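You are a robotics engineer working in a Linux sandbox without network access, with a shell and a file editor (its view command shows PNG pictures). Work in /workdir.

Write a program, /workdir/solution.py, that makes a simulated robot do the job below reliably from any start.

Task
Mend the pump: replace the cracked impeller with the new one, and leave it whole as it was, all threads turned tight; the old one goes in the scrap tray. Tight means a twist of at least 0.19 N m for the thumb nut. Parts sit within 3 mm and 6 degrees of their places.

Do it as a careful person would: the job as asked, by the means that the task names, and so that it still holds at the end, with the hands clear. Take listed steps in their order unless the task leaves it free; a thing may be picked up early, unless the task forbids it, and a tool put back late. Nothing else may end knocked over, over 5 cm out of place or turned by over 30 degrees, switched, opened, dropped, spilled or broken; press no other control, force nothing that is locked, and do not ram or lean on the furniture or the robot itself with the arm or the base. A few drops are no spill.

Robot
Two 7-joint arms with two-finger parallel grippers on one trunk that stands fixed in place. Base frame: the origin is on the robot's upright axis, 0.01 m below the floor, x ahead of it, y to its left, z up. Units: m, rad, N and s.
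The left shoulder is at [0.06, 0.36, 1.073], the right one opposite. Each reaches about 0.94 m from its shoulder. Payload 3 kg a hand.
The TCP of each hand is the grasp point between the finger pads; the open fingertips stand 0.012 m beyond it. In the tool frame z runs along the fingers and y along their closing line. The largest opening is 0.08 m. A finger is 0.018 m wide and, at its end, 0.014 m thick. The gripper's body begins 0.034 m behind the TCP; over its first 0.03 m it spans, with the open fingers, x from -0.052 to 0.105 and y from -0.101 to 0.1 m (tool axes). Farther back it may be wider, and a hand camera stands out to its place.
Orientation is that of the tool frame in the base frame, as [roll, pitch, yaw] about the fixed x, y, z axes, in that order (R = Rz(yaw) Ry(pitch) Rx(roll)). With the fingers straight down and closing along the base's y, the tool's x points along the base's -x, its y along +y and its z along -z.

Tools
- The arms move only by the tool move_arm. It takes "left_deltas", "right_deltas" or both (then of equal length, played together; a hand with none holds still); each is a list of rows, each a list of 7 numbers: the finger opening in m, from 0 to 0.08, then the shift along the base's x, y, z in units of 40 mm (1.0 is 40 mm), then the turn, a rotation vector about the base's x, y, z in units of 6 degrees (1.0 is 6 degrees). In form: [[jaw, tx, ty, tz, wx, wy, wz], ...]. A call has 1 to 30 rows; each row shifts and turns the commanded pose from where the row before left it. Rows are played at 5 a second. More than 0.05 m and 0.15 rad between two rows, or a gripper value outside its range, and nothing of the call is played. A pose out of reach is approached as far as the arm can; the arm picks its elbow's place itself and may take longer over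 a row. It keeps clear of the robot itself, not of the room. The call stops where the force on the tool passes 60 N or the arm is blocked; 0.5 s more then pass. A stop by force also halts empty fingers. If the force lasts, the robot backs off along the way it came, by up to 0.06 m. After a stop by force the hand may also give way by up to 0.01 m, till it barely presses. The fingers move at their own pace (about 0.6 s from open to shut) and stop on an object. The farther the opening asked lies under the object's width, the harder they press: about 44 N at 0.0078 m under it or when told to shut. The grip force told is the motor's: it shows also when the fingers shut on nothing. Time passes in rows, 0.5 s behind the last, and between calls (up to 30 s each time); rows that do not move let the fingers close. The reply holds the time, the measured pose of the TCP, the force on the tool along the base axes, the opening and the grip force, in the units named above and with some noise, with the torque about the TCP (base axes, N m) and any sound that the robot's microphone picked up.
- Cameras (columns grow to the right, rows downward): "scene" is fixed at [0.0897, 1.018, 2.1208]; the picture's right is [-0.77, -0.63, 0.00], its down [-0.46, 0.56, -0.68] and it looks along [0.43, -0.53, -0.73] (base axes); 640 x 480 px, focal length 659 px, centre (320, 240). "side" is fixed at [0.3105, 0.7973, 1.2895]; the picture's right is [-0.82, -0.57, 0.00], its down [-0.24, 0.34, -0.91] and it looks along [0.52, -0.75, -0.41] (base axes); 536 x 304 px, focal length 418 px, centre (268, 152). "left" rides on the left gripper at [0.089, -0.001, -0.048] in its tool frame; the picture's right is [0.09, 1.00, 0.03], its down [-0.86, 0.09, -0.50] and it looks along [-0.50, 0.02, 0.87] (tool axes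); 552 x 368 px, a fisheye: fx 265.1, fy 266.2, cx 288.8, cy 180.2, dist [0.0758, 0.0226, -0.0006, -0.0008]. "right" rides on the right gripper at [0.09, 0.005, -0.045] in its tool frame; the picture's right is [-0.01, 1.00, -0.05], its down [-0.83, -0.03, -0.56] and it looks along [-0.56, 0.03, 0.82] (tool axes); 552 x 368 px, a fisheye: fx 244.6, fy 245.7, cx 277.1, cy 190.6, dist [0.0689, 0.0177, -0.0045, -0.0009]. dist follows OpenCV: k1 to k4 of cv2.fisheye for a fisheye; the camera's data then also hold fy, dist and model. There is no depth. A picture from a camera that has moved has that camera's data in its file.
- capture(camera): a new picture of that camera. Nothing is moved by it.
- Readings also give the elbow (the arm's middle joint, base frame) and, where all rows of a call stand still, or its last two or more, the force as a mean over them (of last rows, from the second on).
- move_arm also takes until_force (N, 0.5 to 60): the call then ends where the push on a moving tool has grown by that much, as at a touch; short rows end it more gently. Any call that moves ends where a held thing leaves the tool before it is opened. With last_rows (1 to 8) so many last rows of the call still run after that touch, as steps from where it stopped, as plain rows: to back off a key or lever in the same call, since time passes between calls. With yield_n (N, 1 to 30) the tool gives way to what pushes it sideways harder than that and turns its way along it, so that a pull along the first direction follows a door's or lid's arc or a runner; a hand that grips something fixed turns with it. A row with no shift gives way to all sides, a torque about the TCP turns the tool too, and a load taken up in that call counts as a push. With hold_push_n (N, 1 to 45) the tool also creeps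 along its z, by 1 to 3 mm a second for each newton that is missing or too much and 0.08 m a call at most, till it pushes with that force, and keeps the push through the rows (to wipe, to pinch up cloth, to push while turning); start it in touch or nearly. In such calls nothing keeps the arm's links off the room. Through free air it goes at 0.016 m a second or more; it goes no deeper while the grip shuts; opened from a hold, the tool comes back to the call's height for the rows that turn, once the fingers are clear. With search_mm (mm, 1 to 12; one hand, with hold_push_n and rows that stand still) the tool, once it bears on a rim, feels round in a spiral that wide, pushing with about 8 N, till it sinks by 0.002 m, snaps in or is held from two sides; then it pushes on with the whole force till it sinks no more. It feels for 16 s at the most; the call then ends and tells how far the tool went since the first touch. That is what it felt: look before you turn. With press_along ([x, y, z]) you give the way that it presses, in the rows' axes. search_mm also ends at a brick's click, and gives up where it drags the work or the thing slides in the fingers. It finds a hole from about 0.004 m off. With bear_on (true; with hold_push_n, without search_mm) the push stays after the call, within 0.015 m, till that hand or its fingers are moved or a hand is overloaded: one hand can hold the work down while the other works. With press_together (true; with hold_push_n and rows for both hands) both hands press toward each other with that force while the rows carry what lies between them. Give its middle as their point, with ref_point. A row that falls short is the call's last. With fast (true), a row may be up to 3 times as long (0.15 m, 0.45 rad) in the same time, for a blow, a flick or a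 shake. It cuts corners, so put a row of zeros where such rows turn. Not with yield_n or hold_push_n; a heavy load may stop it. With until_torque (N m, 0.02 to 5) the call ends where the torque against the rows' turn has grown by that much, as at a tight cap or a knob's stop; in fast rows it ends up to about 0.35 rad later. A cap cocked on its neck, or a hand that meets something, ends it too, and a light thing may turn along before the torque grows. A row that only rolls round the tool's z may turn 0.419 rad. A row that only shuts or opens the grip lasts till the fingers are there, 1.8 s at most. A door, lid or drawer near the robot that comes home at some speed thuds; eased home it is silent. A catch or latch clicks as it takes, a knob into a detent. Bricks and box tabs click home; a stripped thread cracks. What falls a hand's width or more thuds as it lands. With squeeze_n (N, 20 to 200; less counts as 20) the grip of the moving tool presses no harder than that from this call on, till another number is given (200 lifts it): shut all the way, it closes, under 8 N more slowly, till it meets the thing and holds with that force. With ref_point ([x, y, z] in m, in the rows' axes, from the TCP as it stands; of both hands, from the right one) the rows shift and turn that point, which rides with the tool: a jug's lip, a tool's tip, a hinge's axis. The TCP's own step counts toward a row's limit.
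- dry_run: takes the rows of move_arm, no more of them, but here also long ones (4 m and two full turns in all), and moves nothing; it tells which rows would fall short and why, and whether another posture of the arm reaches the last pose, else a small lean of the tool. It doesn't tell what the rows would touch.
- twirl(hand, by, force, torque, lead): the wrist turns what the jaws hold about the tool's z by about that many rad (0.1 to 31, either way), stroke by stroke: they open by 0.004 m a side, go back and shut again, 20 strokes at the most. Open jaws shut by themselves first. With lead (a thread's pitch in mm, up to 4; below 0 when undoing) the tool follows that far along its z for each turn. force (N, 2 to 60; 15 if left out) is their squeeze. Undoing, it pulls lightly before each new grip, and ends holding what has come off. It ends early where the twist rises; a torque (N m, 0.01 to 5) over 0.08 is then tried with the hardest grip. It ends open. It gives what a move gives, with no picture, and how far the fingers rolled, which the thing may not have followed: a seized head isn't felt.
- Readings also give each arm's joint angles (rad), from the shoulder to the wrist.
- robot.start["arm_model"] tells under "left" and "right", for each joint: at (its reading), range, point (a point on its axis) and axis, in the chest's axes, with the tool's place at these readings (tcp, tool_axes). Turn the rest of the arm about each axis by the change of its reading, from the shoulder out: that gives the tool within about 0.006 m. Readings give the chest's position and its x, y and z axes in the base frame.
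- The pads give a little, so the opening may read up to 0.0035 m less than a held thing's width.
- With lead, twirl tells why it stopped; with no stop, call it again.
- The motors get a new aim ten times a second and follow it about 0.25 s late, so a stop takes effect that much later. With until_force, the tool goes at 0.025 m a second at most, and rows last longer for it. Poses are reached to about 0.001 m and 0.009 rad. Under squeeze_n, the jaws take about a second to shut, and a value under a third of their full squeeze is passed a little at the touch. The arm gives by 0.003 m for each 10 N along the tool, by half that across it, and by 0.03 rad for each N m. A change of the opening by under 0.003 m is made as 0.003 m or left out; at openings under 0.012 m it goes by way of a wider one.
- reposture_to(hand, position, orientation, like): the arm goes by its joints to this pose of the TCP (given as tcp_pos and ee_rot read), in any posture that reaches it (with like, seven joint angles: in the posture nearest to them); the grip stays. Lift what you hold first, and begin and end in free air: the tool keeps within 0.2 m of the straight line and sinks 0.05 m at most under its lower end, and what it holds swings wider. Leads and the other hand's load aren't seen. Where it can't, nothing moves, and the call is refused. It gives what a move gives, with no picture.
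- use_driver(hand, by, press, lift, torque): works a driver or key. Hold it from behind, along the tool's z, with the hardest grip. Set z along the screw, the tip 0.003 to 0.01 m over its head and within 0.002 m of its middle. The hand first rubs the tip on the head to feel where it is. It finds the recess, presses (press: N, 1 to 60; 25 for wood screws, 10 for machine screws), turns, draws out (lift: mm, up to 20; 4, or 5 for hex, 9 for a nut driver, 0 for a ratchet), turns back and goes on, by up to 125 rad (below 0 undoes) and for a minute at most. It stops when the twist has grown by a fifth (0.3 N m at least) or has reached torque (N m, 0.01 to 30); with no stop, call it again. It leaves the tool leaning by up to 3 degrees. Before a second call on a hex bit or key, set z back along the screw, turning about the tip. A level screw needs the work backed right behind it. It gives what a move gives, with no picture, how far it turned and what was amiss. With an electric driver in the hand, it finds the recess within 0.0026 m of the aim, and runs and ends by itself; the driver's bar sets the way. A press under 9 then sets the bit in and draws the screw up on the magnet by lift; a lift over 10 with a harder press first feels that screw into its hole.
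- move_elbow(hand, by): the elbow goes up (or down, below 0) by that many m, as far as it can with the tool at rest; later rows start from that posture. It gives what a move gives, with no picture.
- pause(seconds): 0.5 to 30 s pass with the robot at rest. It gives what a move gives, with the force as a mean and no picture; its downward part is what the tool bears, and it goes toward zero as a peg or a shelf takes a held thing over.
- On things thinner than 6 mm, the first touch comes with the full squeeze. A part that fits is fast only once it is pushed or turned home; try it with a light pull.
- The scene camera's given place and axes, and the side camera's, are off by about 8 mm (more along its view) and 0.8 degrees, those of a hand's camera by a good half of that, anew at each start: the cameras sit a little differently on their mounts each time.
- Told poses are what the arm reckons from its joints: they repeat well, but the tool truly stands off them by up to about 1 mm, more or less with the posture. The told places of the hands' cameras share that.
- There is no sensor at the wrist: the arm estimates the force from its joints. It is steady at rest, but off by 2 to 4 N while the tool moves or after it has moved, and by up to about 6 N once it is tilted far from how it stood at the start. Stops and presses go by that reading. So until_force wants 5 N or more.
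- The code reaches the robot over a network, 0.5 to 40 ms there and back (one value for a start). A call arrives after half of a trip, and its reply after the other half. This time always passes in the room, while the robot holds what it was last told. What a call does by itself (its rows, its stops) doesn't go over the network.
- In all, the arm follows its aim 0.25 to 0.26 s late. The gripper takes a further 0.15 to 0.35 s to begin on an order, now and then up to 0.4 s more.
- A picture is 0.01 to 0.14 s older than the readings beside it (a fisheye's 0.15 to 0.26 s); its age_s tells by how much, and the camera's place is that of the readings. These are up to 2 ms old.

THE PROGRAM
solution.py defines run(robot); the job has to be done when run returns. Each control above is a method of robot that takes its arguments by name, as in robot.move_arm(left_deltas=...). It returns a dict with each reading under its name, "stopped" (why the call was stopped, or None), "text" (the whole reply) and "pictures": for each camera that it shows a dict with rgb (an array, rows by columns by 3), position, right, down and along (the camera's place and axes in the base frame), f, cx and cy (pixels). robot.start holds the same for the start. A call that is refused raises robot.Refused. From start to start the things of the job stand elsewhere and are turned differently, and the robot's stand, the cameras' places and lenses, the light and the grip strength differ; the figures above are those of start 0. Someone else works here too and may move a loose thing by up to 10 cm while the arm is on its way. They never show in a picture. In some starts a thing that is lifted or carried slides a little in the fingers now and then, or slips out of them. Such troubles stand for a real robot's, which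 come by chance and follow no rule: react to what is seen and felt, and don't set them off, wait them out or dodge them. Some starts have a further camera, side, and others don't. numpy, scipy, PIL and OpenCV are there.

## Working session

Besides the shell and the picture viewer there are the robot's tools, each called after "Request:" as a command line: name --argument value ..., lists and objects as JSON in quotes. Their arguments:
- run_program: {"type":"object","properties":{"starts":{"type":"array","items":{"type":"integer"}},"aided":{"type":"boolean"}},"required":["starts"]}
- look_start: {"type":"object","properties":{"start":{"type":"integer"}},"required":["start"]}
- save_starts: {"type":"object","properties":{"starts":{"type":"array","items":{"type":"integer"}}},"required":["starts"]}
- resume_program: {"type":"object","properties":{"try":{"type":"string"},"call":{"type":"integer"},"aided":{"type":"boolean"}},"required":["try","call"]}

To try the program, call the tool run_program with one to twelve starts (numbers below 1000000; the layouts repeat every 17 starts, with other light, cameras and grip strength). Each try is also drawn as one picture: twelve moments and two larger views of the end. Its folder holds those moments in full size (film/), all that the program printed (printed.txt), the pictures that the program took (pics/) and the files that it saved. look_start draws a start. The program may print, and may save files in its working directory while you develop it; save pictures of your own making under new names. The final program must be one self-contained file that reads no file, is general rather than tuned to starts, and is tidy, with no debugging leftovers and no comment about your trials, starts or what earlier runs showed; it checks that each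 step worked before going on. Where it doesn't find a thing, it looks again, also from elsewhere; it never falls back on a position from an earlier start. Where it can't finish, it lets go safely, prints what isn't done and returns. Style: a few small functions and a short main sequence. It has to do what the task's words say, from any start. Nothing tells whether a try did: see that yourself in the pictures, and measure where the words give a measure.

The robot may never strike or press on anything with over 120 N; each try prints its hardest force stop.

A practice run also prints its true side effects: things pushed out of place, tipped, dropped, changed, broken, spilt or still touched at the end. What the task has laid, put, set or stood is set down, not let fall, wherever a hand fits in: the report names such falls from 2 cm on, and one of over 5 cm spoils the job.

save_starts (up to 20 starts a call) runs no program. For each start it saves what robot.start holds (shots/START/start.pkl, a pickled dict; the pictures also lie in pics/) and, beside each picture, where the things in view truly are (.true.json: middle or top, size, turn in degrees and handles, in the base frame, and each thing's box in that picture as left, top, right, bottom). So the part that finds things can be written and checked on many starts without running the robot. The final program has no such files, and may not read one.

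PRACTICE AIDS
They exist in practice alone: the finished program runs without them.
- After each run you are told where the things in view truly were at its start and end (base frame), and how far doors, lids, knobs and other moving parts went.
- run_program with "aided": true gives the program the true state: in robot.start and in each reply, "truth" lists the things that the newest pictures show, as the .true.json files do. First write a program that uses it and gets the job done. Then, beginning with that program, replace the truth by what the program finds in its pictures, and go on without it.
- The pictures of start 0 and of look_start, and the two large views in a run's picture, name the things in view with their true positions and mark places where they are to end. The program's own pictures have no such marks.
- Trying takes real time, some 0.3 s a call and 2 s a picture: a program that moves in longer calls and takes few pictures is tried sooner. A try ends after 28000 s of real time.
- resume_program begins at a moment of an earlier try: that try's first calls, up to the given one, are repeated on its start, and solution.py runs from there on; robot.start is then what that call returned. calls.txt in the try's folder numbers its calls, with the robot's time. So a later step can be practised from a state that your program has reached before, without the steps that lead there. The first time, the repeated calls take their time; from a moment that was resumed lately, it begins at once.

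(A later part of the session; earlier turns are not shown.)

View /workdir/v/scene0.png

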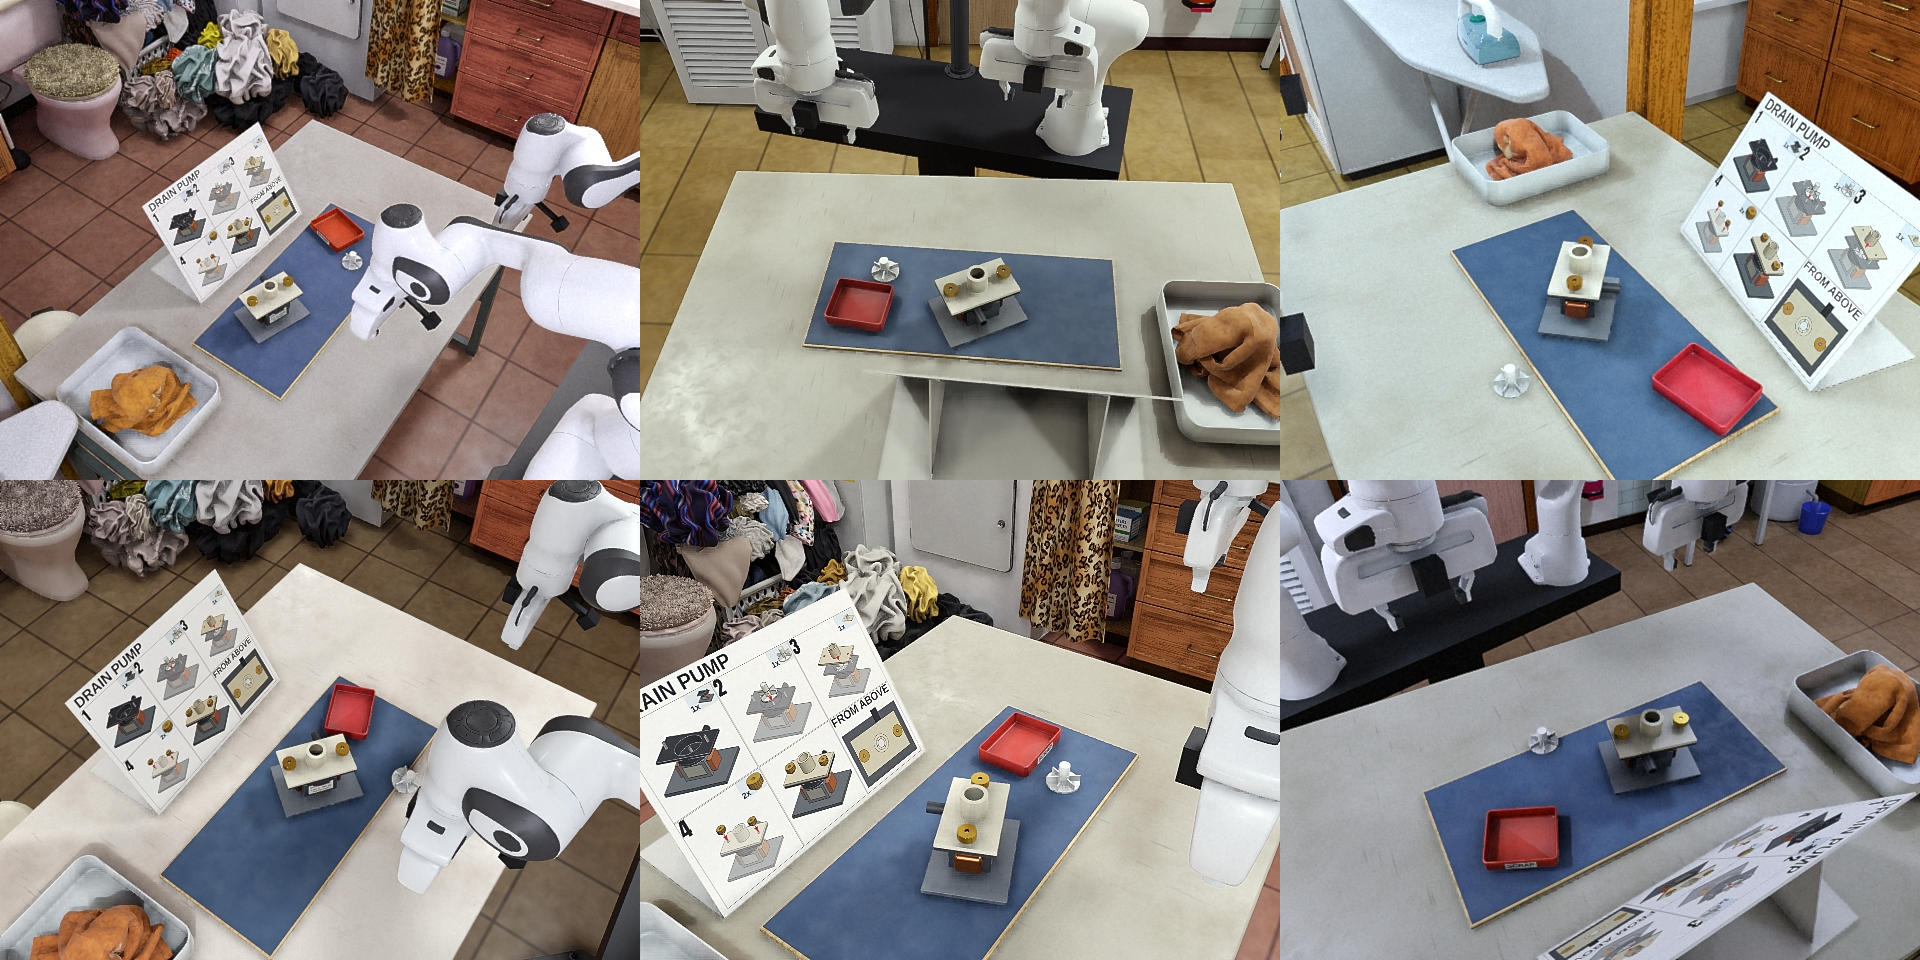

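View /workdir/v/scene1.png

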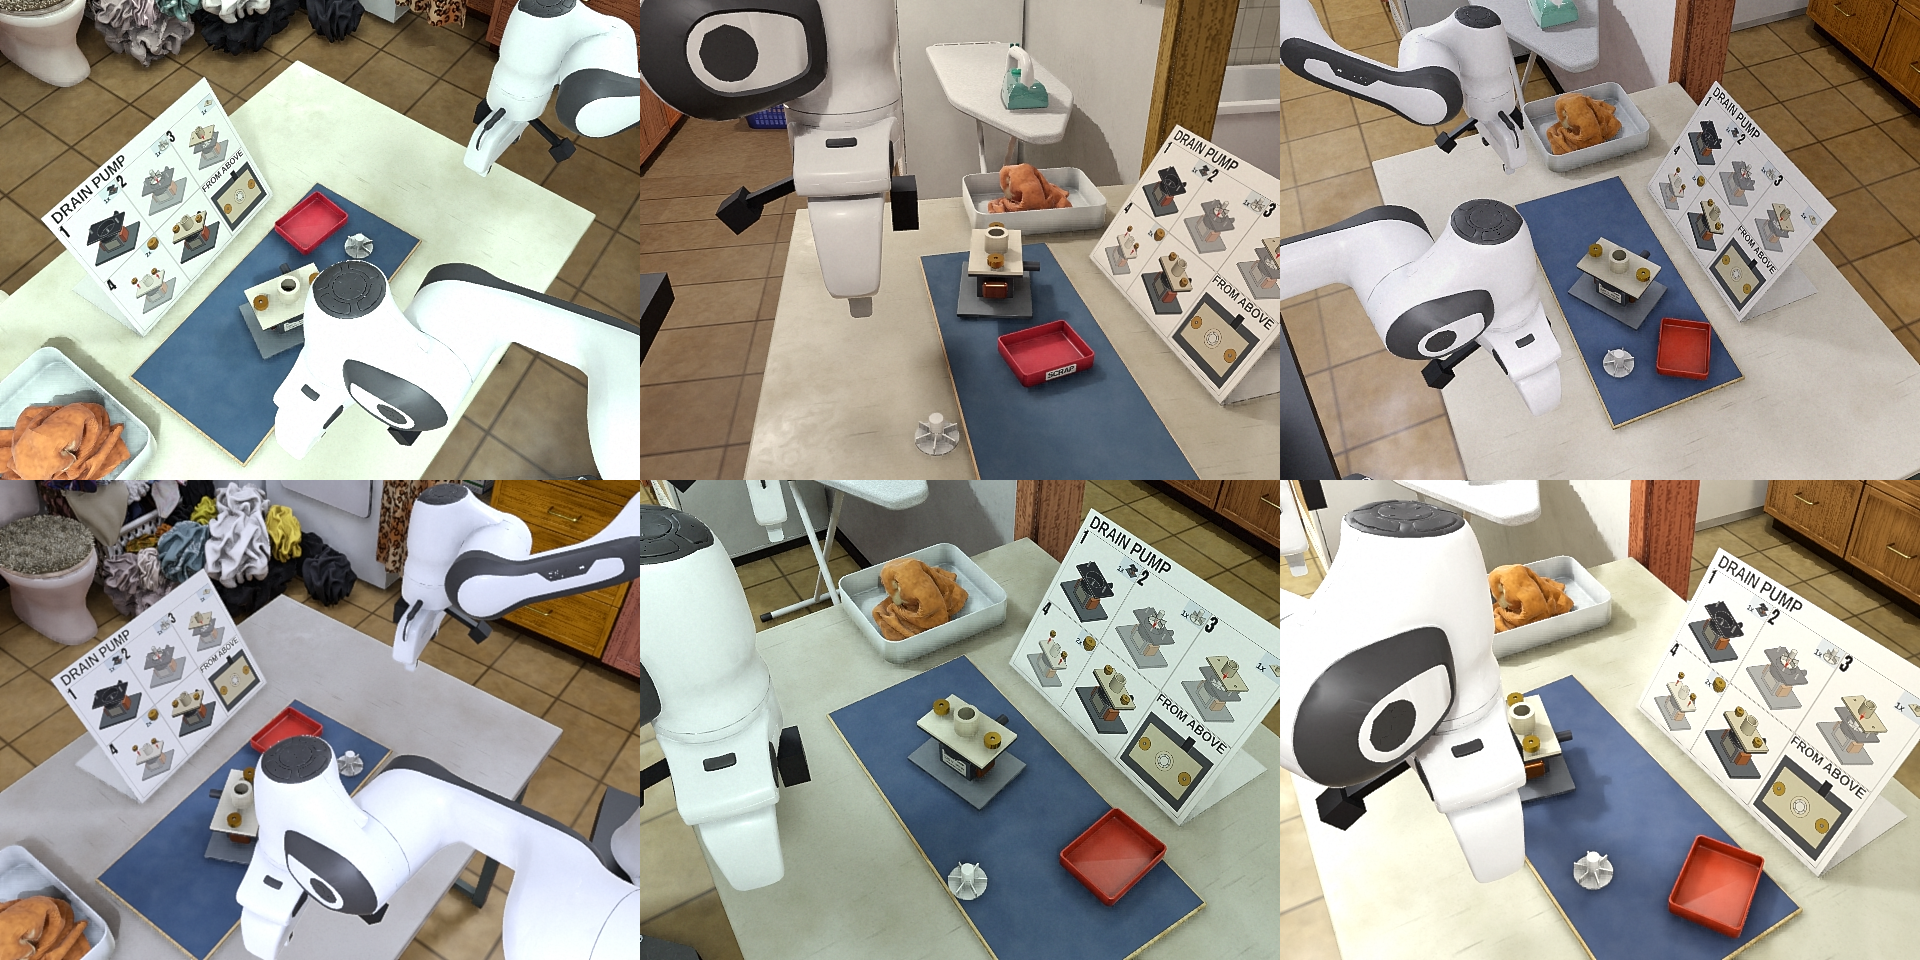

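View /workdir/v/scene2.png

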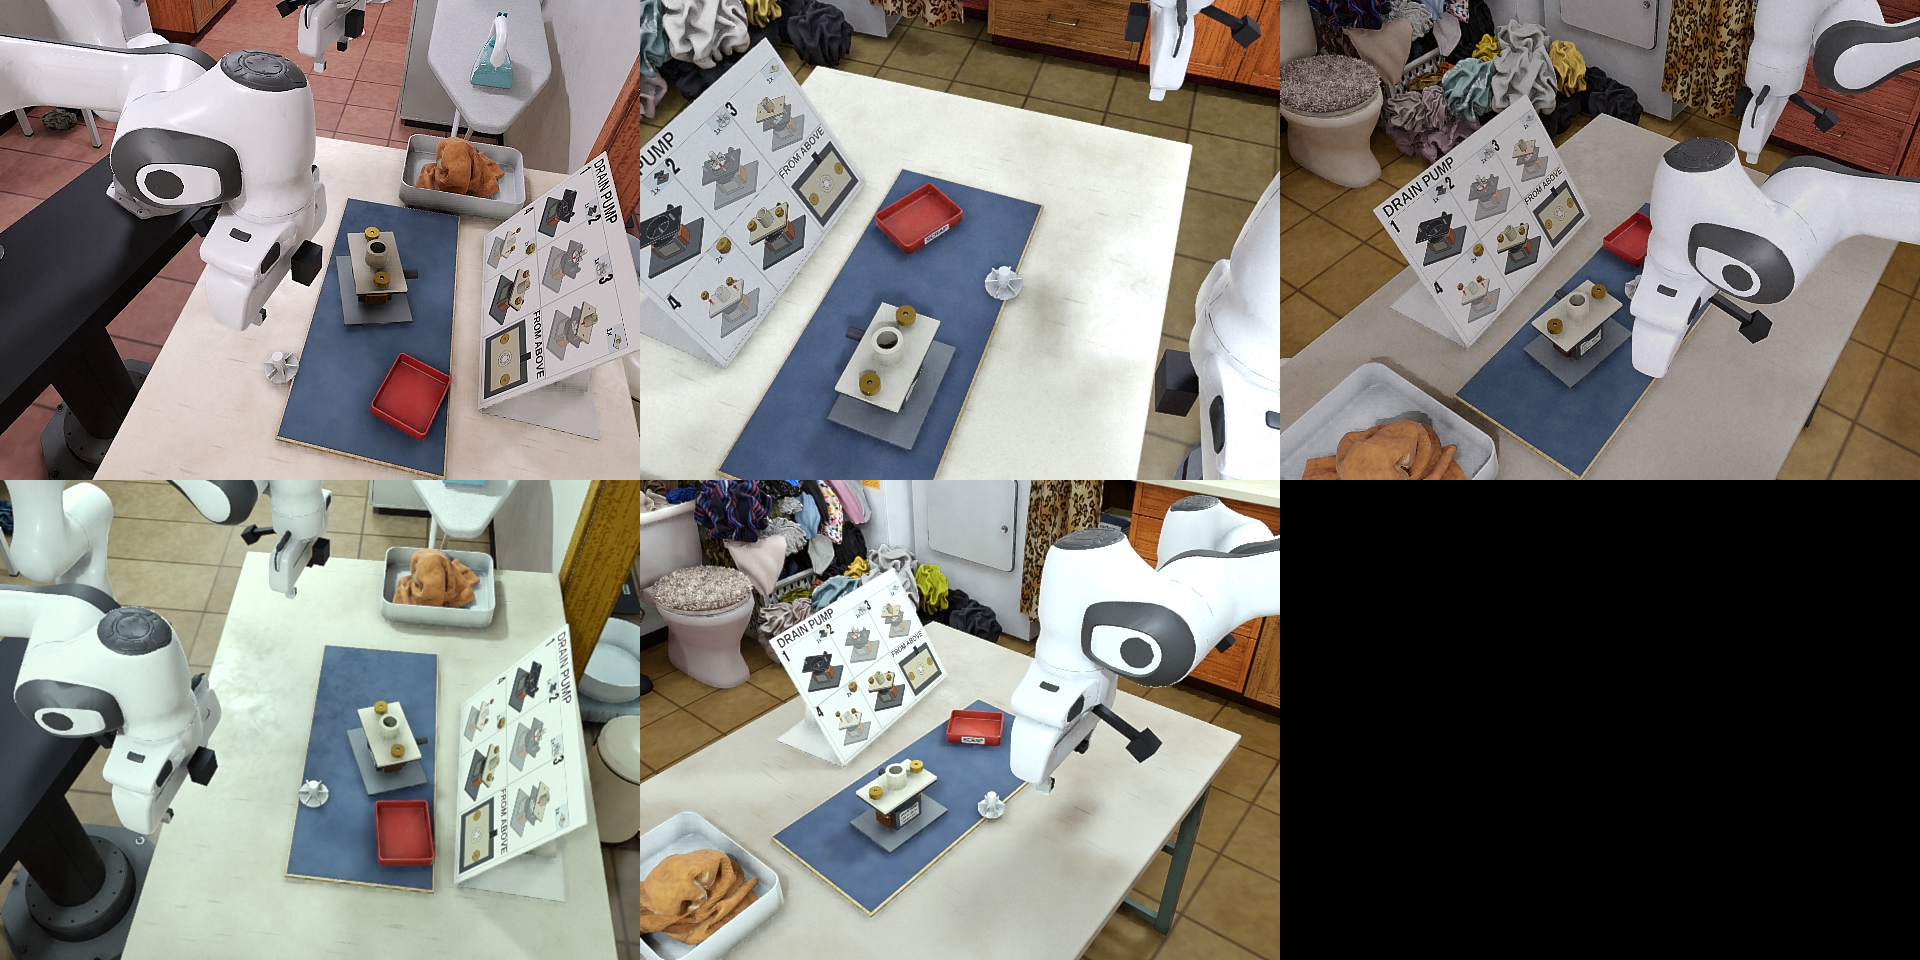

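Request:
save_starts --starts '[17,18,19,20,21,22,23,24,25,26,27,28,29,30,31,32,33,38,44,50]'

```text
shots/17: start.pkl, pics/000_scene.true.json, pics/000_right.true.json, pics/000_left.true.json, pics/000_side.true.json
shots/18: start.pkl, pics/000_scene.true.json, pics/000_right.true.json, pics/000_left.true.json, pics/000_side.true.json
shots/19: start.pkl, pics/000_scene.true.json, pics/000_right.true.json, pics/000_left.true.json, pics/000_side.true.json
shots/20: start.pkl, pics/000_scene.true.json, pics/000_right.true.json, pics/000_left.true.json, pics/000_side.true.json
shots/21: start.pkl, pics/000_scene.true.json, pics/000_right.true.json, pics/000_left.true.json, pics/000_side.true.json
shots/22: start.pkl, pics/000_scene.true.json, pics/000_right.true.json, pics/000_left.true.json, pics/000_side.true.json
shots/23: start.pkl, pics/000_scene.true.json, pics/000_right.true.json, pics/000_left.true.json, pics/000_side.true.json
shots/24: start.pkl, pics/000_scene.true.json, pics/000_right.true.json, pics/000_left.true.json, pics/000_side.true.json
shots/25: start.pkl, pics/000_scene.true.json, pics/000_right.true.json, pics/000_left.true.json, pics/000_side.true.json
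shots/26: start.pkl, pics/000_scene.true.json, pics/000_right.true.json, pics/000_left.true.json, pics/000_side.true.json
shots/27: start.pkl, pics/000_scene.true.json, pics/000_right.true.json, pics/000_left.true.json, pics/000_side.true.json
shots/28: start.pkl, pics/000_scene.true.json, pics/000_right.true.json, pics/000_left.true.json, pics/000_side.true.json
shots/29: start.pkl, pics/000_scene.true.json, pics/000_right.true.json, pics/000_left.true.json, pics/000_side.true.json
shots/30: start.pkl, pics/000_scene.true.json, pics/000_right.true.json, pics/000_left.true.json, pics/000_side.true.json
shots/31: start.pkl, pics/000_scene.true.json, pics/000_right.true.json, pics/000_left.true.json, pics/000_side.true.json
shots/32: start.pkl, pics/000_scene.true.json, pics/000_right.true.json, pics/000_left.true.json, pics/000_side.true.json
shots/33: start.pkl, pics/000_scene.true.json, pics/000_right.true.json, pics/000_left.true.json, pics/000_side.true.json
shots/38: start.pkl, pics/000_scene.true.json, pics/000_right.true.json, pics/000_left.true.json, pics/000_side.true.json
shots/44: start.pkl, pics/000_scene.true.json, pics/000_right.true.json, pics/000_left.true.json, pics/000_side.true.json
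shots/50: start.pkl, pics/000_scene.true.json, pics/000_right.true.json, pics/000_left.true.json, pics/000_side.true.json
```

```bash
cd /workdir && mkdir -p dev && cat > dev/list.py <<'EOF'
import json,pickle,sys,glob,os
import numpy as np
ss=sorted([int(s) for s in os.listdir('shots')],key=lambda s:(s%17,s))
def dd(p): return '%.3f/%.3f'%(np.hypot(p[0]-.06,p[1]-.36),np.hypot(p[0]-.06,p[1]+.36))
for s in ss:
    d=pickle.load(open(f'shots/{s}/start.pkl','rb'))
    things={}
    for f in glob.glob(f'shots/{s}/pics/*.true.json'):
        for t in json.load(open(f))['things']:
            things[(t['name'],tuple(t.get('centre',t.get('top'))))]=t
    g=lambda n:[t for k,t in sorted(things.items()) if k[0]==n]
    c=g('pump cover')[0]; n=g('thumb nut'); i=g('new impeller')[0]; tr=g('scrap tray')[0]
    print(s%17,s,'side' in d['pictures'],c['centre'],c['yaw'],c['size'][0],'|',dd(c['centre']),[dd(t['centre']) for t in n],'imp',i['centre'][:2],i['tilt'],'tray',dd(tr.get('top',tr.get('centre'))))
EOF
python3 dev/list.py
```

```text
0 0 True [0.815, 0.306, 0.859] -104.0 0.134 | 0.757/1.007 ['0.749/0.964', '0.768/1.051'] imp [0.767, 0.035] 0 tray 0.896/0.876
0 17 True [0.815, 0.306, 0.859] -104.0 0.134 | 0.757/1.007 ['0.749/0.964', '0.768/1.051'] imp [0.767, 0.035] 0 tray 0.896/0.876
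1 1 True [0.7, 0.269, 0.896] -51.0 0.134 | 0.646/0.897 ['0.609/0.904', '0.685/0.893'] imp [0.649, 0.066] 0 tray 0.754/0.801
1 18 True [0.7, 0.269, 0.896] -51.0 0.134 | 0.646/0.897 ['0.609/0.904', '0.685/0.893'] imp [0.649, 0.066] 0 tray 0.754/0.801
2 2 True [0.8, 0.264, 0.886] -119.0 0.126 | 0.746/0.968 ['0.729/0.922', '0.765/1.013'] imp [0.655, 0.153] 0 tray 0.910/0.938
2 19 True [0.8, 0.264, 0.886] -119.0 0.126 | 0.746/0.968 ['0.729/0.922', '0.765/1.013'] imp [0.655, 0.153] 0 tray 0.910/0.938
3 3 True [0.79, 0.105, 0.917] -129.0 0.139 | 0.773/0.866 ['0.757/0.814', '0.793/0.917'] imp [0.634, 0.001] 17 tray 0.881/0.811
3 20 True [0.79, 0.105, 0.917] -129.0 0.139 | 0.773/0.866 ['0.757/0.814', '0.793/0.917'] imp [0.634, 0.001] 17 tray 0.881/0.811
4 4 True [0.788, 0.085, 0.878] -70.0 0.13 | 0.778/0.853 ['0.745/0.864', '0.812/0.845'] imp [0.745, -0.125] 0 tray 0.942/0.805
4 21 True [0.788, 0.086, 0.878] -70.0 0.13 | 0.778/0.854 ['0.745/0.864', '0.812/0.845'] imp [0.745, -0.125] 0 tray 0.941/0.805
4 38 True [0.788, 0.086, 0.878] -70.0 0.13 | 0.778/0.854 ['0.745/0.864', '0.812/0.845'] imp [0.745, -0.125] 0 tray 0.941/0.805
5 5 True [0.76, 0.059, 0.902] -113.0 0.133 | 0.762/0.816 ['0.763/0.774', '0.763/0.858'] imp [0.608, -0.065] 0 tray 0.899/0.716
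5 22 True [0.76, 0.059, 0.902] -113.0 0.133 | 0.762/0.816 ['0.763/0.774', '0.763/0.858'] imp [0.608, -0.065] 0 tray 0.899/0.716
6 6 True [0.772, 0.221, 0.851] -114.0 0.141 | 0.725/0.919 ['0.715/0.871', '0.740/0.969'] imp [0.773, 0.007] 0 tray 0.888/0.911
6 23 True [0.772, 0.221, 0.851] -114.0 0.141 | 0.725/0.919 ['0.715/0.871', '0.740/0.969'] imp [0.773, 0.007] 0 tray 0.888/0.911
7 7 True [0.788, 0.324, 0.853] -101.0 0.146 | 0.729/0.999 ['0.724/0.955', '0.739/1.046'] imp [0.653, 0.006] 0 tray 0.805/0.914
7 24 True [0.788, 0.324, 0.853] -101.0 0.146 | 0.729/0.999 ['0.724/0.954', '0.739/1.046'] imp [0.653, 0.006] 0 tray 0.805/0.914
8 8 True [0.782, -0.105, 0.893] -65.0 0.141 | 0.859/0.766 ['0.813/0.763', '0.906/0.773'] imp [0.692, -0.247] 0 tray 0.994/0.755
8 25 True [0.782, -0.105, 0.893] -65.0 0.141 | 0.859/0.766 ['0.813/0.763', '0.906/0.773'] imp [0.692, -0.247] 0 tray 0.994/0.755
9 9 True [0.763, -0.014, 0.902] -73.0 0.134 | 0.796/0.784 ['0.760/0.794', '0.834/0.777'] imp [0.656, -0.246] 0 tray 0.964/0.755
9 26 True [0.763, -0.015, 0.902] -73.0 0.134 | 0.797/0.783 ['0.760/0.794', '0.834/0.776'] imp [0.656, -0.246] 0 tray 0.964/0.755
10 10 True [0.804, -0.071, 0.835] -60.0 0.128 | 0.860/0.798 ['0.818/0.793', '0.903/0.807'] imp [0.74, -0.265] 0 tray 1.098/0.882
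10 27 True [0.804, -0.071, 0.835] -60.0 0.128 | 0.860/0.798 ['0.818/0.793', '0.903/0.807'] imp [0.74, -0.265] 0 tray 1.098/0.882
10 44 True [0.804, -0.071, 0.835] -60.0 0.128 | 0.860/0.798 ['0.818/0.793', '0.903/0.807'] imp [0.74, -0.266] 0 tray 1.098/0.882
11 11 True [0.73, 0.277, 0.829] -98.0 0.129 | 0.675/0.924 ['0.676/0.886', '0.678/0.965'] imp [0.736, 0.052] 0 tray 0.905/0.870
11 28 True [0.73, 0.277, 0.829] -98.0 0.129 | 0.675/0.924 ['0.676/0.886', '0.678/0.965'] imp [0.736, 0.052] 0 tray 0.905/0.870
12 12 True [0.662, 0.27, 0.913] -59.0 0.146 | 0.609/0.871 ['0.574/0.888', '0.647/0.859'] imp [0.586, 0.038] 11 tray 0.798/0.871
12 29 True [0.662, 0.27, 0.913] -59.0 0.146 | 0.609/0.871 ['0.574/0.888', '0.647/0.859'] imp [0.587, 0.038] 11 tray 0.798/0.871
13 13 True [0.803, 0.179, 0.835] -100.0 0.141 | 0.765/0.918 ['0.771/0.880', '0.764/0.958'] imp [0.678, -0.023] 0 tray 0.917/0.812
13 30 True [0.803, 0.179, 0.835] -100.0 0.141 | 0.765/0.918 ['0.771/0.880', '0.764/0.958'] imp [0.678, -0.023] 0 tray 0.917/0.812
14 14 True [0.806, 0.098, 0.905] -107.0 0.136 | 0.791/0.875 ['0.794/0.836', '0.790/0.916'] imp [0.76, -0.068] 0 tray 0.935/0.776
14 31 True [0.806, 0.098, 0.905] -107.0 0.136 | 0.791/0.875 ['0.794/0.836', '0.790/0.916'] imp [0.76, -0.068] 0 tray 0.935/0.776
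15 15 True [0.791, 0.25, 0.883] -56.0 0.137 | 0.739/0.952 ['0.704/0.959', '0.776/0.948'] imp [0.686, 0.119] 0 tray 0.855/0.929
15 32 True [0.791, 0.25, 0.883] -56.0 0.137 | 0.739/0.952 ['0.704/0.959', '0.776/0.948'] imp [0.686, 0.119] 0 tray 0.855/0.929
16 16 True [0.85, 0.247, 0.817] -98.0 0.128 | 0.798/0.996 ['0.800/0.961', '0.799/1.033'] imp [0.722, 0.124] 0 tray 0.928/0.877
16 33 True [0.85, 0.247, 0.817] -98.0 0.128 | 0.798/0.996 ['0.800/0.961', '0.799/1.033'] imp [0.722, 0.124] 0 tray 0.928/0.877
16 50 True [0.85, 0.248, 0.817] -98.0 0.128 | 0.798/0.997 ['0.800/0.961', '0.798/1.032'] imp [0.722, 0.124] 0 tray 0.928/0.878
```

```bash
cd /workdir && cat > dev/base.py <<'EOF'
import numpy as np, cv2, pickle
from scipy.spatial.transform import Rotation as Rot
np.set_printoptions(precision=4, suppress=True, linewidth=160)
DOWN = np.diag([-1.0, 1.0, -1.0])
def rz(a): return Rot.from_rotvec([0,0,a]).as_matrix()
def ry(a): return Rot.from_rotvec([0,a,0]).as_matrix()
def down(yaw=0.0, lean=0.0): return rz(yaw) @ ry(-lean) @ DOWN
class Arm:
    def __init__(s, robot, side):
        s.robot, s.side, s.r = robot, side, robot.start
        s.jaw = 0.08 if s.r[side+'_grip_force']<3 else 0.0
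        s.n=0
    def g(s,k): return np.array(s.r[s.side+'_'+k])
    @property
    def pos(s): return s.g('tcp_pos')
    @property
    def R(s): return Rot.from_euler('xyz', s.g('ee_rot')).as_matrix()
    def show(s,tag=''):
        extra=[l for l in s.r['text'].split('\n') if not l.startswith(('left_','right_','chest','t:'))]
        print(tag,'t',s.r['t'],'p',s.pos,'rot',s.g('ee_rot'),'F',s.g('force'),'T',s.g('wrist_torque'),'w',s.g('width'),s.g('grip_force'),'q',s.g('joint angles'),'stop',s.r['stopped'],extra, list(s.r.get('pictures',{})))
    def rows(s, rows, **kw):
        s.r = s.robot.move_arm(**{s.side+'_deltas':[list(map(float,r)) for r in rows]}, **kw); return s.r
    def go(s, p, R=None, jaw=None, step=0.045, tag='go', **kw):
        if jaw is not None: s.jaw=jaw
        d=np.array(p)-s.pos
        w=np.zeros(3) if R is None else Rot.from_matrix(R@s.R.T).as_rotvec()
        n=int(max(1,np.ceil(np.linalg.norm(d)/step),np.ceil(np.linalg.norm(w)/0.14)))
        rows=[[s.jaw,*(d/n/0.04),*(w/n/np.radians(6))]]*n
        for i in range(0,n,30): s.rows(rows[i:i+30],**kw)
        s.show(tag+' err %s'%(s.pos-p))
    def grip(s,jaw,**kw):
        s.jaw=jaw; s.rows([[jaw,0,0,0,0,0,0]]*2,**kw); s.show('grip')
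    def twirl(s,**kw):
        s.r=s.robot.twirl(hand=s.side,**kw); s.show('twirl %s'%kw)
    def snap(s,name,cam=None):
        r=s.robot.capture(camera=cam or s.side)
        p=r['pictures'][cam or s.side]
        pickle.dump(dict(pic=p,truth=r.get('truth'),pos=s.pos,R=s.R),open(name+'.pkl','wb'))
        return r
def things(r,name): 
    t=r['truth']; t=t['things'] if isinstance(t,dict) else t
    return [x for x in t if x['name']==name]
def tell(r):
    t=r['truth']; t=t['things'] if isinstance(t,dict) else t
    for x in t:
        if x['name'] in ('drain pump','pump cover','thumb nut','new impeller','cracked impeller'): print('    ',{k:v for k,v in x.items() if k not in('box','size')})
EOF
cat dev/base.py - > solution.py <<'EOF'
def run(robot):
    a=Arm(robot,'left')
    print(robot.start['truth'])
    c=np.array(things(robot.start,'pump cover')[0]['centre'])
    nuts=[np.array(t['centre']) for t in things(robot.start,'thumb nut')]
    yaw=np.radians(things(robot.start,'pump cover')[0]['yaw']+90)
    a.go([0.85,0.27,1.02],down(0.15,0.2)); r=a.snap('leaflet'); print(r.keys(), r['text'])
    a.go([0.89,0.34,0.99],down(0.15,0.2)); a.snap('leaflet2')
    a.go([0.89,0.22,0.99],down(0.15,0.2)); a.snap('leaflet3')
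    a.go(c+[0,0,0.10],down(yaw)); a.snap('p1')
    a.go(c+[0,0,0.05],down(yaw)); a.snap('p2')
    n=nuts[0]
    a.go(n+[0,0,0.05],down(yaw+np.pi/2),jaw=0.036); a.snap('n1')
    a.go(n+[0,0,0.007],down(yaw+np.pi/2),step=0.01); tell(a.snap('n2'))
    for k in range(4):
        a.twirl(by=-1.5,lead=-1.5,force=30); tell(a.snap('t%d'%k))
    for k in range(3):
        a.twirl(by=-6.28,lead=-1.5,force=30); tell(a.snap('u%d'%k))
        if a.g('grip_force')>5: break
EOF
```

```text
(no output)
```

Request:
run_program --starts '[1]' --aided true

```text
start 1: the program ran to its end; ended at 116 s after 28 calls; force stops 0; side effects: the hand isn't clear of dp nut0; dp nut0 was turned back after it was tightened; picture: runs/003_start1/film.png
truly, at the start (base frame, m): drain pump middle [0.704, 0.273, 0.847], turned -51.0 degrees; new impeller middle [0.649, 0.066, 0.816], turned 11.0 degrees; pump cover middle [0.7, 0.269, 0.896], turned -51.0 degrees; thumb nut middle [0.667, 0.31, 0.891], turned -51.0 degrees; thumb nut middle [0.732, 0.228, 0.891], turned -51.0 degrees; scrap tray top [0.748, 0.051, 0.802], turned -86.0 degrees; scrap tray middle [0.748, 0.051, 0.811], turned -86.0 degrees; blue work board middle [0.676, 0.241, 0.794], turned -80.0 degrees
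truly, at the end (base frame, m): drain pump middle [0.702, 0.273, 0.847], turned -50.0 degrees; new impeller middle [0.649, 0.066, 0.816], turned 11.0 degrees; pump cover middle [0.698, 0.269, 0.896], turned -50.0 degrees; thumb nut middle [0.664, 0.31, 0.892], turned -174.0 degrees; thumb nut middle [0.731, 0.229, 0.891], turned -50.0 degrees; scrap tray top [0.748, 0.051, 0.802], turned -86.0 degrees; blue work board middle [0.676, 0.241, 0.794], turned -80.0 degrees; drain pump leaflet middle [0.927, 0.389, 0.922], turned -81.0 degrees; scrap tray middle [0.748, 0.051, 0.811], turned -86.0 degrees; orange t-shirt middle [0.684, 0.736, 0.824], its own corners (two of the hem, then the upper outer ends) [[0.705, 0.66, 0.794], [0.682, 0.729, 0.794], [0.769, 0.805, 0.794], [0.62, 0.666, 0.794]], the middle of its top edge [0.688, 0.823, 0.798], 21% lying open; wash basin middle [0.693, 0.735, 0.817], turned 12.0 degrees
fingers rolled: 0.0', 'strokes: 0', 'stopped: the jaws are shut, and hold nothing'] []
     {'name': 'drain pump', 'centre': [0.702, 0.273, 0.847], 'yaw': -50.0, 'tilt': 0, 'foot_top_z': [0.798, 0.896]}
     {'name': 'new impeller', 'centre': [0.649, 0.066, 0.816], 'yaw': 11.0, 'tilt': 0, 'foot_top_z': [0.798, 0.834]}
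     {'name': 'pump cover', 'centre': [0.698, 0.269, 0.896], 'yaw': -50.0, 'tilt': 0, 'foot_top_z': [0.877, 0.915]}
     {'name': 'thumb nut', 'centre': [0.664, 0.31, 0.892], 'yaw': -174.0, 'tilt': 0, 'foot_top_z': [0.884, 0.9]}
     {'name': 'thumb nut', 'centre': [0.731, 0.229, 0.891], 'yaw': -50.0, 'tilt': 0, 'foot_top_z': [0.883, 0.899]}
twirl {'by': -6.28, 'lead': -1.5, 'force': 30} t 114.4 p [0.665  0.3109 0.9271] rot [-3.126 -0.003 -2.038] F [-1.   1.9 -0.7] T [-0.18 -0.03  0.03] w 0.0 0.0 q [ 0.429  0.368 -0.368  1.998  0.195  0.794  1.052] stop the jaws are shut, and hold nothing ['fingers rolled: 0.0', 'strokes: 0', 'stopped: the jaws are shut, and hold nothing'] []
     {'name': 'drain pump', 'centre': [0.702, 0.273, 0.847], 'yaw': -50.0, 'tilt': 0, 'foot_top_z': [0.798, 0.896]}
     {'name': 'new impeller', 'centre': [0.649, 0.066, 0.816], 'yaw': 11.0, 'tilt': 0, 'foot_top_z': [0.798, 0.834]}
     {'name': 'pump cover', 'centre': [0.698, 0.269, 0.896], 'yaw': -50.0, 'tilt': 0, 'foot_top_z': [0.877, 0.915]}
     {'name': 'thumb nut', 'centre': [0.664, 0.31, 0.892], 'yaw': -174.0, 'tilt': 0, 'foot_top_z': [0.884, 0.9]}
     {'name': 'thumb nut', 'centre': [0.731, 0.229, 0.891], 'yaw': -50.0, 'tilt': 0, 'foot_top_z': [0.883, 0.899]}
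twirl {'by': -6.28, 'lead': -1.5, 'force': 30} t 116.5 p [0.665  0.3109 0.9271] rot [-3.126 -0.003 -2.038] F [-0.9  1.8 -0.7] T [-0.16 -0.02  0.03] w 0.0 0.1 q [ 0.429  0.368 -0.368  1.998  0.195  0.794  1.052] stop the jaws are shut, and hold nothing ['fingers rolled: 0.0', 'strokes: 0', 'stopped: the jaws are shut, and hold nothing'] []
     {'name': 'drain pump', 'centre': [0.702, 0.273, 0.847], 'yaw': -50.0, 'tilt': 0, 'foot_top_z': [0.798, 0.896]}
     {'name': 'new impeller', 'centre': [0.649, 0.066, 0.816], 'yaw': 11.0, 'tilt': 0, 'foot_top_z': [0.798, 0.834]}
     {'name': 'pump cover', 'centre': [0.698, 0.269, 0.896], 'yaw': -50.0, 'tilt': 0, 'foot_top_z': [0.877, 0.915]}
     {'name': 'thumb nut', 'centre': [0.664, 0.31, 0.892], 'yaw': -174.0, 'tilt': 0, 'foot_top_z': [0.884, 0.9]}
     {'name': 'thumb nut', 'centre': [0.731, 0.229, 0.891], 'yaw': -50.0, 'tilt': 0, 'foot_top_z': [0.883, 0.899]}
```

```bash
cd /workdir/runs/003_start1 && ls . pics film | head -100 | tr '\n' ' '; cat calls.txt | cut -c1-120; grep -v "new impeller\|pump cover\|0.731, 0.229\|0.732, 0.228" printed.txt | cut -c1-520 | head -48
```

```text
.: calls.txt film film.png leaflet.pkl leaflet2.pkl leaflet3.pkl n1.pkl n2.pkl p1.pkl p2.pkl pics printed.txt solution.py t0.pkl t1.pkl t2.pkl t3.pkl u0.pkl u1.pkl u2.pkl  film: 00_0s.png 01_6s.png 02_6s.png 03_12s.png 04_42s.png 05_42s.png 06_68s.png 07_68s.png 08_106s.png 09_112s.png 10_112s.png 11_116s.png  pics: 000_left.json 000_left.png 000_right.json 000_right.png 000_scene.json 000_scene.png 000_side.json 000_side.png 002_left.json 002_left.png 004_left.json 004_left.png 007_left.json 007_left.png 009_left.json 009_left.png 011_left.json 011_left.png 014_left.json 014_left.png 016_left.json 016_left.png 019_left.json 019_left.png 022_left.json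 022_left.png 025_left.json 025_left.png 027_left.json 027_left.png 030_left.json 030_left.png 032_left.json 032_left.png 034_left.json 034_left.png 1 2.5 s move_arm
2 2.6 s capture
3 4.3 s move_arm
4 4.3 s capture
5 5.7 s move_arm
6 5.7 s capture
7 7.9 s move_arm
8 8.0 s capture
9 8.9 s move_arm
10 8.9 s capture
11 11.9 s move_arm
12 11.9 s capture
13 13.4 s move_arm
14 13.4 s capture
15 42.3 s twirl
16 42.4 s capture
17 68.4 s twirl
18 68.4 s capture
19 105.5 s twirl
20 105.6 s capture
21 110.3 s twirl
22 110.3 s capture
23 112.3 s twirl
24 112.4 s capture
25 114.4 s twirl
26 114.4 s capture
27 116.5 s twirl
28 116.5 s capture
go err [-0.001   0.0007  0.0019] t 2.5 p [0.849  0.2707 1.0219] rot [-3.138  0.195 -2.993] F [-0.5  0.  -1.2] T [-0.08 -0.26  0.06] w 0.08 0.0 q [ 0.089  0.763  0.054  1.112 -0.099  1.08   0.309] stop None ["left joints allow a turn about the tool's z of: [4.189, -1.92]"] []
dict_keys(['stopped', 'text', 'taken', 'truth', 'pictures']) taken
go err [ 0.0007 -0.0009 -0.0009] t 4.3 p [0.8907 0.3391 0.9891] rot [ 3.141  0.207 -2.988] F [-1.5 -0.7 -0.9] T [-0.02 -0.33  0.08] w 0.08 0.0 q [ 0.014  0.997  0.042  0.791 -0.08   1.152  0.213] stop None ["left joints allow a turn about the tool's z of: [4.014, -1.92]"] []
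go err [-0.0012  0.02   -0.0009] t 5.7 p [0.8888 0.24   0.9891] rot [-3.14   0.201 -2.995] F [ 0.   0.7 -1.6] T [-0.11 -0.13  0.07] w 0.08 0.1 q [ 0.148  1.196  0.035  0.424 -0.093  1.332  0.318] stop None ['left hand out of reach, approached as far as the arm can: row 3 (row 3: the arm is stretched; short by 0.02 m and 0.0 rad)', "left joints allow a turn about the tool's z of: [4.014, -1.745]"] []
go err [-0.0007  0.0003  0.0007] t 7.9 p [0.6993 0.2693 0.9967] rot [ 3.136  0.003 -2.457] F [-1.1  0.8 -0.5] T [-0.03 -0.02  0.12] w 0.08 0.1 q [ 0.237  0.365 -0.106  1.772  0.038  1.009  0.801] stop None ["left joints allow a turn about the tool's z of: [5.061, -1.396]"] []
go err [ 0.0003 -0.0005  0.0001] t 8.9 p [0.7003 0.2685 0.9461] rot [ 3.142 -0.003 -2.459] F [ 0.6  1.  -0.4] T [-0.17  0.08  0.14] w 0.08 0.0 q [ 0.23   0.431 -0.099  1.808  0.056  0.906  0.789] stop None ["left joints allow a turn about the tool's z of: [4.887, -1.396]"] []
go err [-0.0004  0.0005  0.0003] t 11.9 p [0.6666 0.3105 0.9413] rot [-3.138 -0.002 -0.894] F [-2.3 -0.5 -2.7] T [-0.15 -0.38  0.13] w 0.0363 0.1 q [ 0.787  0.443 -0.757  1.965  0.391  0.88   2.072] stop None ["left joints allow a turn about the tool's z of: [6.109, -0.349]"] []
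go err [ 0.0002  0.     -0.0007] t 13.4 p [0.6672 0.31   0.8973] rot [-3.139  0.    -0.895] F [-1.2  0.2  0.2] T [-0.16 -0.21  0.28] w 0.0363 0.0 q [ 0.744  0.52  -0.702  1.974  0.457  0.81   2.03 ] stop None ["left joints allow a turn about the tool's z of: [6.283, -0.349]"] []
     {'name': 'drain pump', 'centre': [0.704, 0.273, 0.847], 'yaw': -51.0, 'tilt': 0, 'foot_top_z': [0.798, 0.896]}
     {'name': 'thumb nut', 'centre': [0.667, 0.31, 0.891], 'yaw': -51.0, 'tilt': 0, 'foot_top_z': [0.883, 0.899]}
     {'name': 'cracked impeller', 'centre': [0.7, 0.269, 0.875], 'yaw': -51.0, 'tilt': 0, 'foot_top_z': [0.857, 0.893]}
twirl {'by': -1.5, 'lead': -1.5, 'force': 30} t 42.3 p [0.6678 0.3113 0.8978] rot [ 3.138 -0.005 -1.478] F [ 0.   0.4 -3.5] T [-0.14  0.    0.07] w 0.0589 0.0 q [ 0.597  0.471 -0.546  1.977  0.349  0.787  1.513] stop None ['fingers rolled: -1.501', 'strokes: 2'] []
     {'name': 'drain pump', 'centre': [0.704, 0.272, 0.847], 'yaw': -51.0, 'tilt': 0, 'foot_top_z': [0.798, 0.896]}
     {'name': 'thumb nut', 'centre': [0.667, 0.31, 0.891], 'yaw': 35.0, 'tilt': 0, 'foot_top_z': [0.883, 0.899]}
twirl {'by': -1.5, 'lead': -1.5, 'force': 30} t 68.4 p [0.6663 0.3124 0.8985] rot [ 3.142 -0.007 -1.007] F [ 1.2  1.3 -0.5] T [-0.24  0.21  0.08] w 0.08 0.0 q [ 0.618  0.469 -0.569  1.988  0.361  0.778  1.974] stop None ['fingers rolled: -1.501', 'strokes: 2'] []
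     {'name': 'drain pump', 'centre': [0.704, 0.272, 0.847], 'yaw': -51.0, 'tilt': 0, 'foot_top_z': [0.798, 0.896]}
     {'name': 'thumb nut', 'centre': [0.667, 0.31, 0.892], 'yaw': 122.0, 'tilt': 0, 'foot_top_z': [0.884, 0.9]}
     {'name': 'cracked impeller', 'centre': [0.699, 0.269, 0.875], 'yaw': -51.0, 'tilt': 0, 'foot_top_z': [0.857, 0.893]}
twirl {'by': -1.5, 'lead': -1.5, 'force': 30} t 105.5 p [0.6651 0.3109 0.927 ] rot [-3.126 -0.003 -2.038] F [-1.5  1.8  0.3] T [-0.09 -0.07  0.02] w 0.08 0.0 q [ 0.429  0.368 -0.368  1.998  0.195  0.794  1.051] stop the force on the tool changed by as much as was asked; the commanded pose is now the measured one ['stopped: the force on the tool changed by as much as was asked; the commanded pose is now the measured one', 'fingers rolled: -1.047', 'strokes: 1'] []
     {'name': 'drain pump', 'centre': [0.702, 0.273, 0.847], 'yaw': -50.0, 'tilt': 0, 'foot_top_z': [0.798, 0.896]}
     {'name': 'thumb nut', 'centre': [0.664, 0.31, 0.892], 'yaw': -174.0, 'tilt': 0, 'foot_top_z': [0.884, 0.9]}
twirl {'by': -1.5, 'lead': -1.5, 'force': 30} t 110.3 p [0.665  0.3109 0.9271] rot [-3.126 -0.003 -2.038] F [-1.1  1.8 -0.9] T [-0.17 -0.04  0.03] w 0.0 0.0 q [ 0.429  0.368 -0.368  1.998  0.195  0.794  1.052] stop the jaws are shut, and hold nothing ['fingers rolled: 0.0', 'strokes: 0', 'stopped: the jaws are shut, and hold nothing'] []
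     {'name': 'drain pump', 'centre': [0.702, 0.273, 0.847], 'yaw': -50.0, 'tilt': 0, 'foot_top_z': [0.798, 0.896]}
     {'name': 'thumb nut', 'centre': [0.664, 0.31, 0.892], 'yaw': -174.0, 'tilt': 0, 'foot_top_z': [0.884, 0.9]}
twirl {'by': -6.28, 'lead': -1.5, 'force': 30} t 112.3 p [0.665  0.3109 0.9271] rot [-3.126 -0.003 -2.038] F [-1.2  1.8 -0.6] T [-0.16 -0.06  0.03] w 0.0 0.1 q [ 0.429  0.368 -0.368  1.998  0.195  0.794  1.052] stop the jaws are shut, and hold nothing ['fingers rolled: 0.0', 'strokes: 0', 'stopped: the jaws are shut, and hold nothing'] []
     {'name': 'drain pump', 'centre': [0.702, 0.273, 0.847], 'yaw': -50.0, 'tilt': 0, 'foot_top_z': [0.798, 0.896]}
     {'name': 'thumb nut', 'centre': [0.664, 0.31, 0.892], 'yaw': -174.0, 'tilt': 0, 'foot_top_z': [0.884, 0.9]}
twirl {'by': -6.28, 'lead': -1.5, 'force': 30} t 114.4 p [0.665  0.3109 0.9271] rot [-3.126 -0.003 -2.038] F [-1.   1.9 -0.7] T [-0.18 -0.03  0.03] w 0.0 0.0 q [ 0.429  0.368 -0.368  1.998  0.195  0.794  1.052] stop the jaws are shut, and hold nothing ['fingers rolled: 0.0', 'strokes: 0', 'stopped: the jaws are shut, and hold nothing'] []
     {'name': 'drain pump', 'centre': [0.702, 0.273, 0.847], 'yaw': -50.0, 'tilt': 0, 'foot_top_z': [0.798, 0.896]}
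     {'name': 'thumb nut', 'centre': [0.664, 0.31, 0.892], 'yaw': -174.0, 'tilt': 0, 'foot_top_z': [0.884, 0.9]}
twirl {'by': -6.28, 'lead': -1.5, 'force': 30} t 116.5 p [0.665  0.3109 0.9271] rot [-3.126 -0.003 -2.038] F [-0.9  1.8 -0.7] T [-0.16 -0.02  0.03] w 0.0 0.1 q [ 0.429  0.368 -0.368  1.998  0.195  0.794  1.052] stop the jaws are shut, and hold nothing ['fingers rolled: 0.0', 'strokes: 0', 'stopped: the jaws are shut, and hold nothing'] []
     {'name': 'drain pump', 'centre': [0.702, 0.273, 0.847], 'yaw': -50.0, 'tilt': 0, 'foot_top_z': [0.798, 0.896]}
     {'name': 'thumb nut', 'centre': [0.664, 0.31, 0.892], 'yaw': -174.0, 'tilt': 0, 'foot_top_z': [0.884, 0.9]}
```

View /workdir/runs/003_start1/film.png

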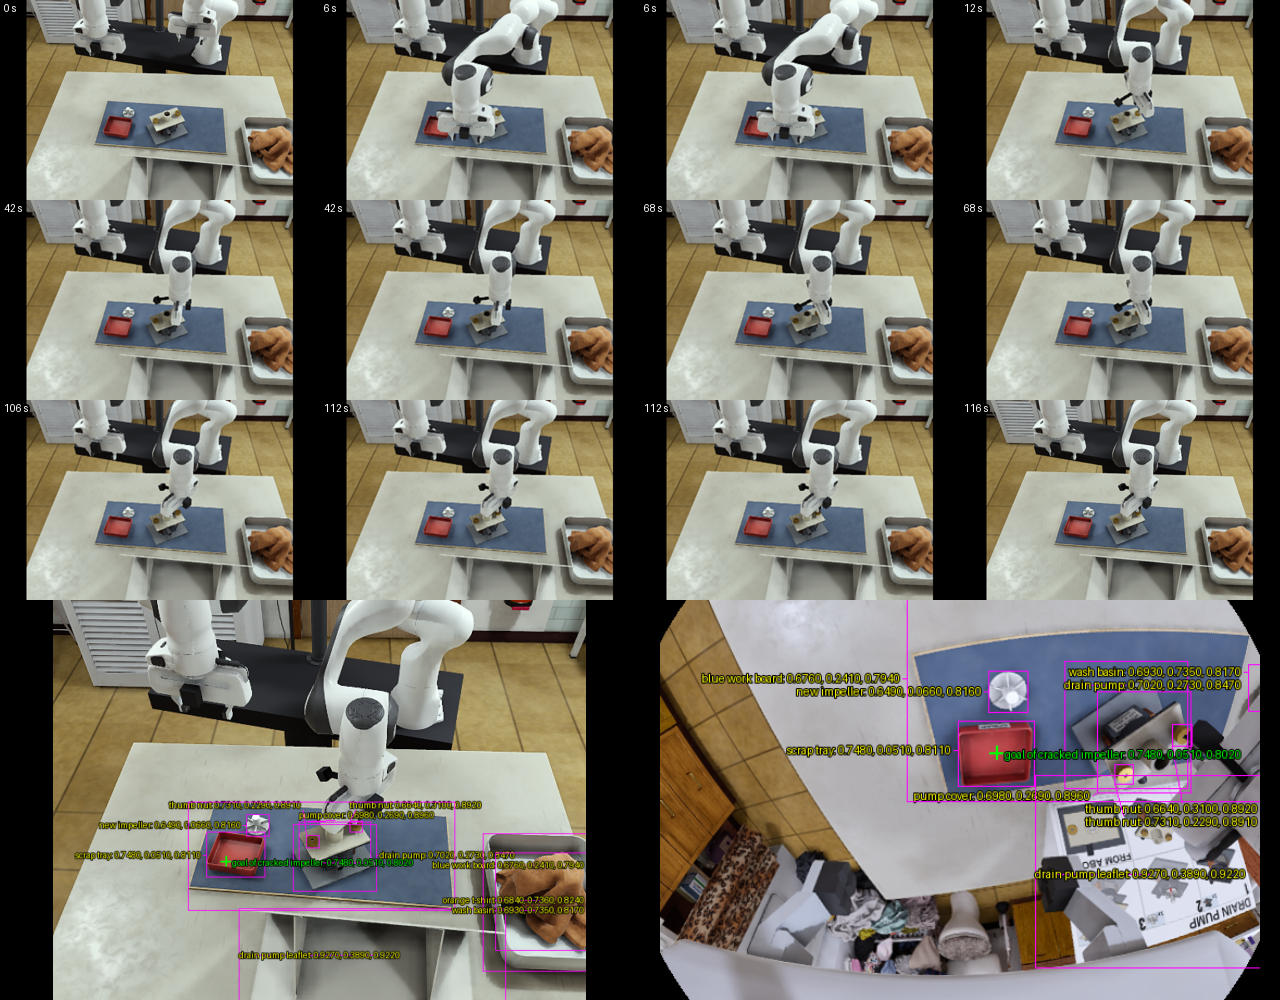

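```bash
cd /workdir && cat > dev/mont.py <<'EOF'
import sys,pickle,numpy as np,cv2
from PIL import Image
def load(f):
    if f.endswith('.pkl'): return pickle.load(open(f,'rb'))['pic']['rgb']
    return np.array(Image.open(f).convert('RGB'))
def grid(ims,cols):
    h=max(i.shape[0] for i in ims); w=max(i.shape[1] for i in ims)
    ims=[np.pad(i,((0,h-i.shape[0]),(0,w-i.shape[1]),(0,0))) for i in ims]
    while len(ims)%cols: ims.append(ims[0]*0)
    return np.vstack([np.hstack(ims[i:i+cols]) for i in range(0,len(ims),cols)])
if __name__=='__main__':
    out,cols,scale=sys.argv[1],int(sys.argv[2]),float(sys.argv[3])
    ims=[cv2.resize(load(f),None,fx=abs(scale),fy=abs(scale),interpolation=cv2.INTER_CUBIC if abs(scale)>=1 else cv2.INTER_AREA) for f in sys.argv[4:]]
    if scale<0: ims=[i[::-1,::-1] for i in ims]
    Image.fromarray(grid(ims,cols)).save(out)
EOF
r=runs/003_start1; python3 dev/mont.py v/a.png 2 -1.6 $r/leaflet.pkl $r/leaflet2.pkl $r/p1.pkl $r/p2.pkl $r/n1.pkl $r/n2.pkl
```

```text
(no output)
```

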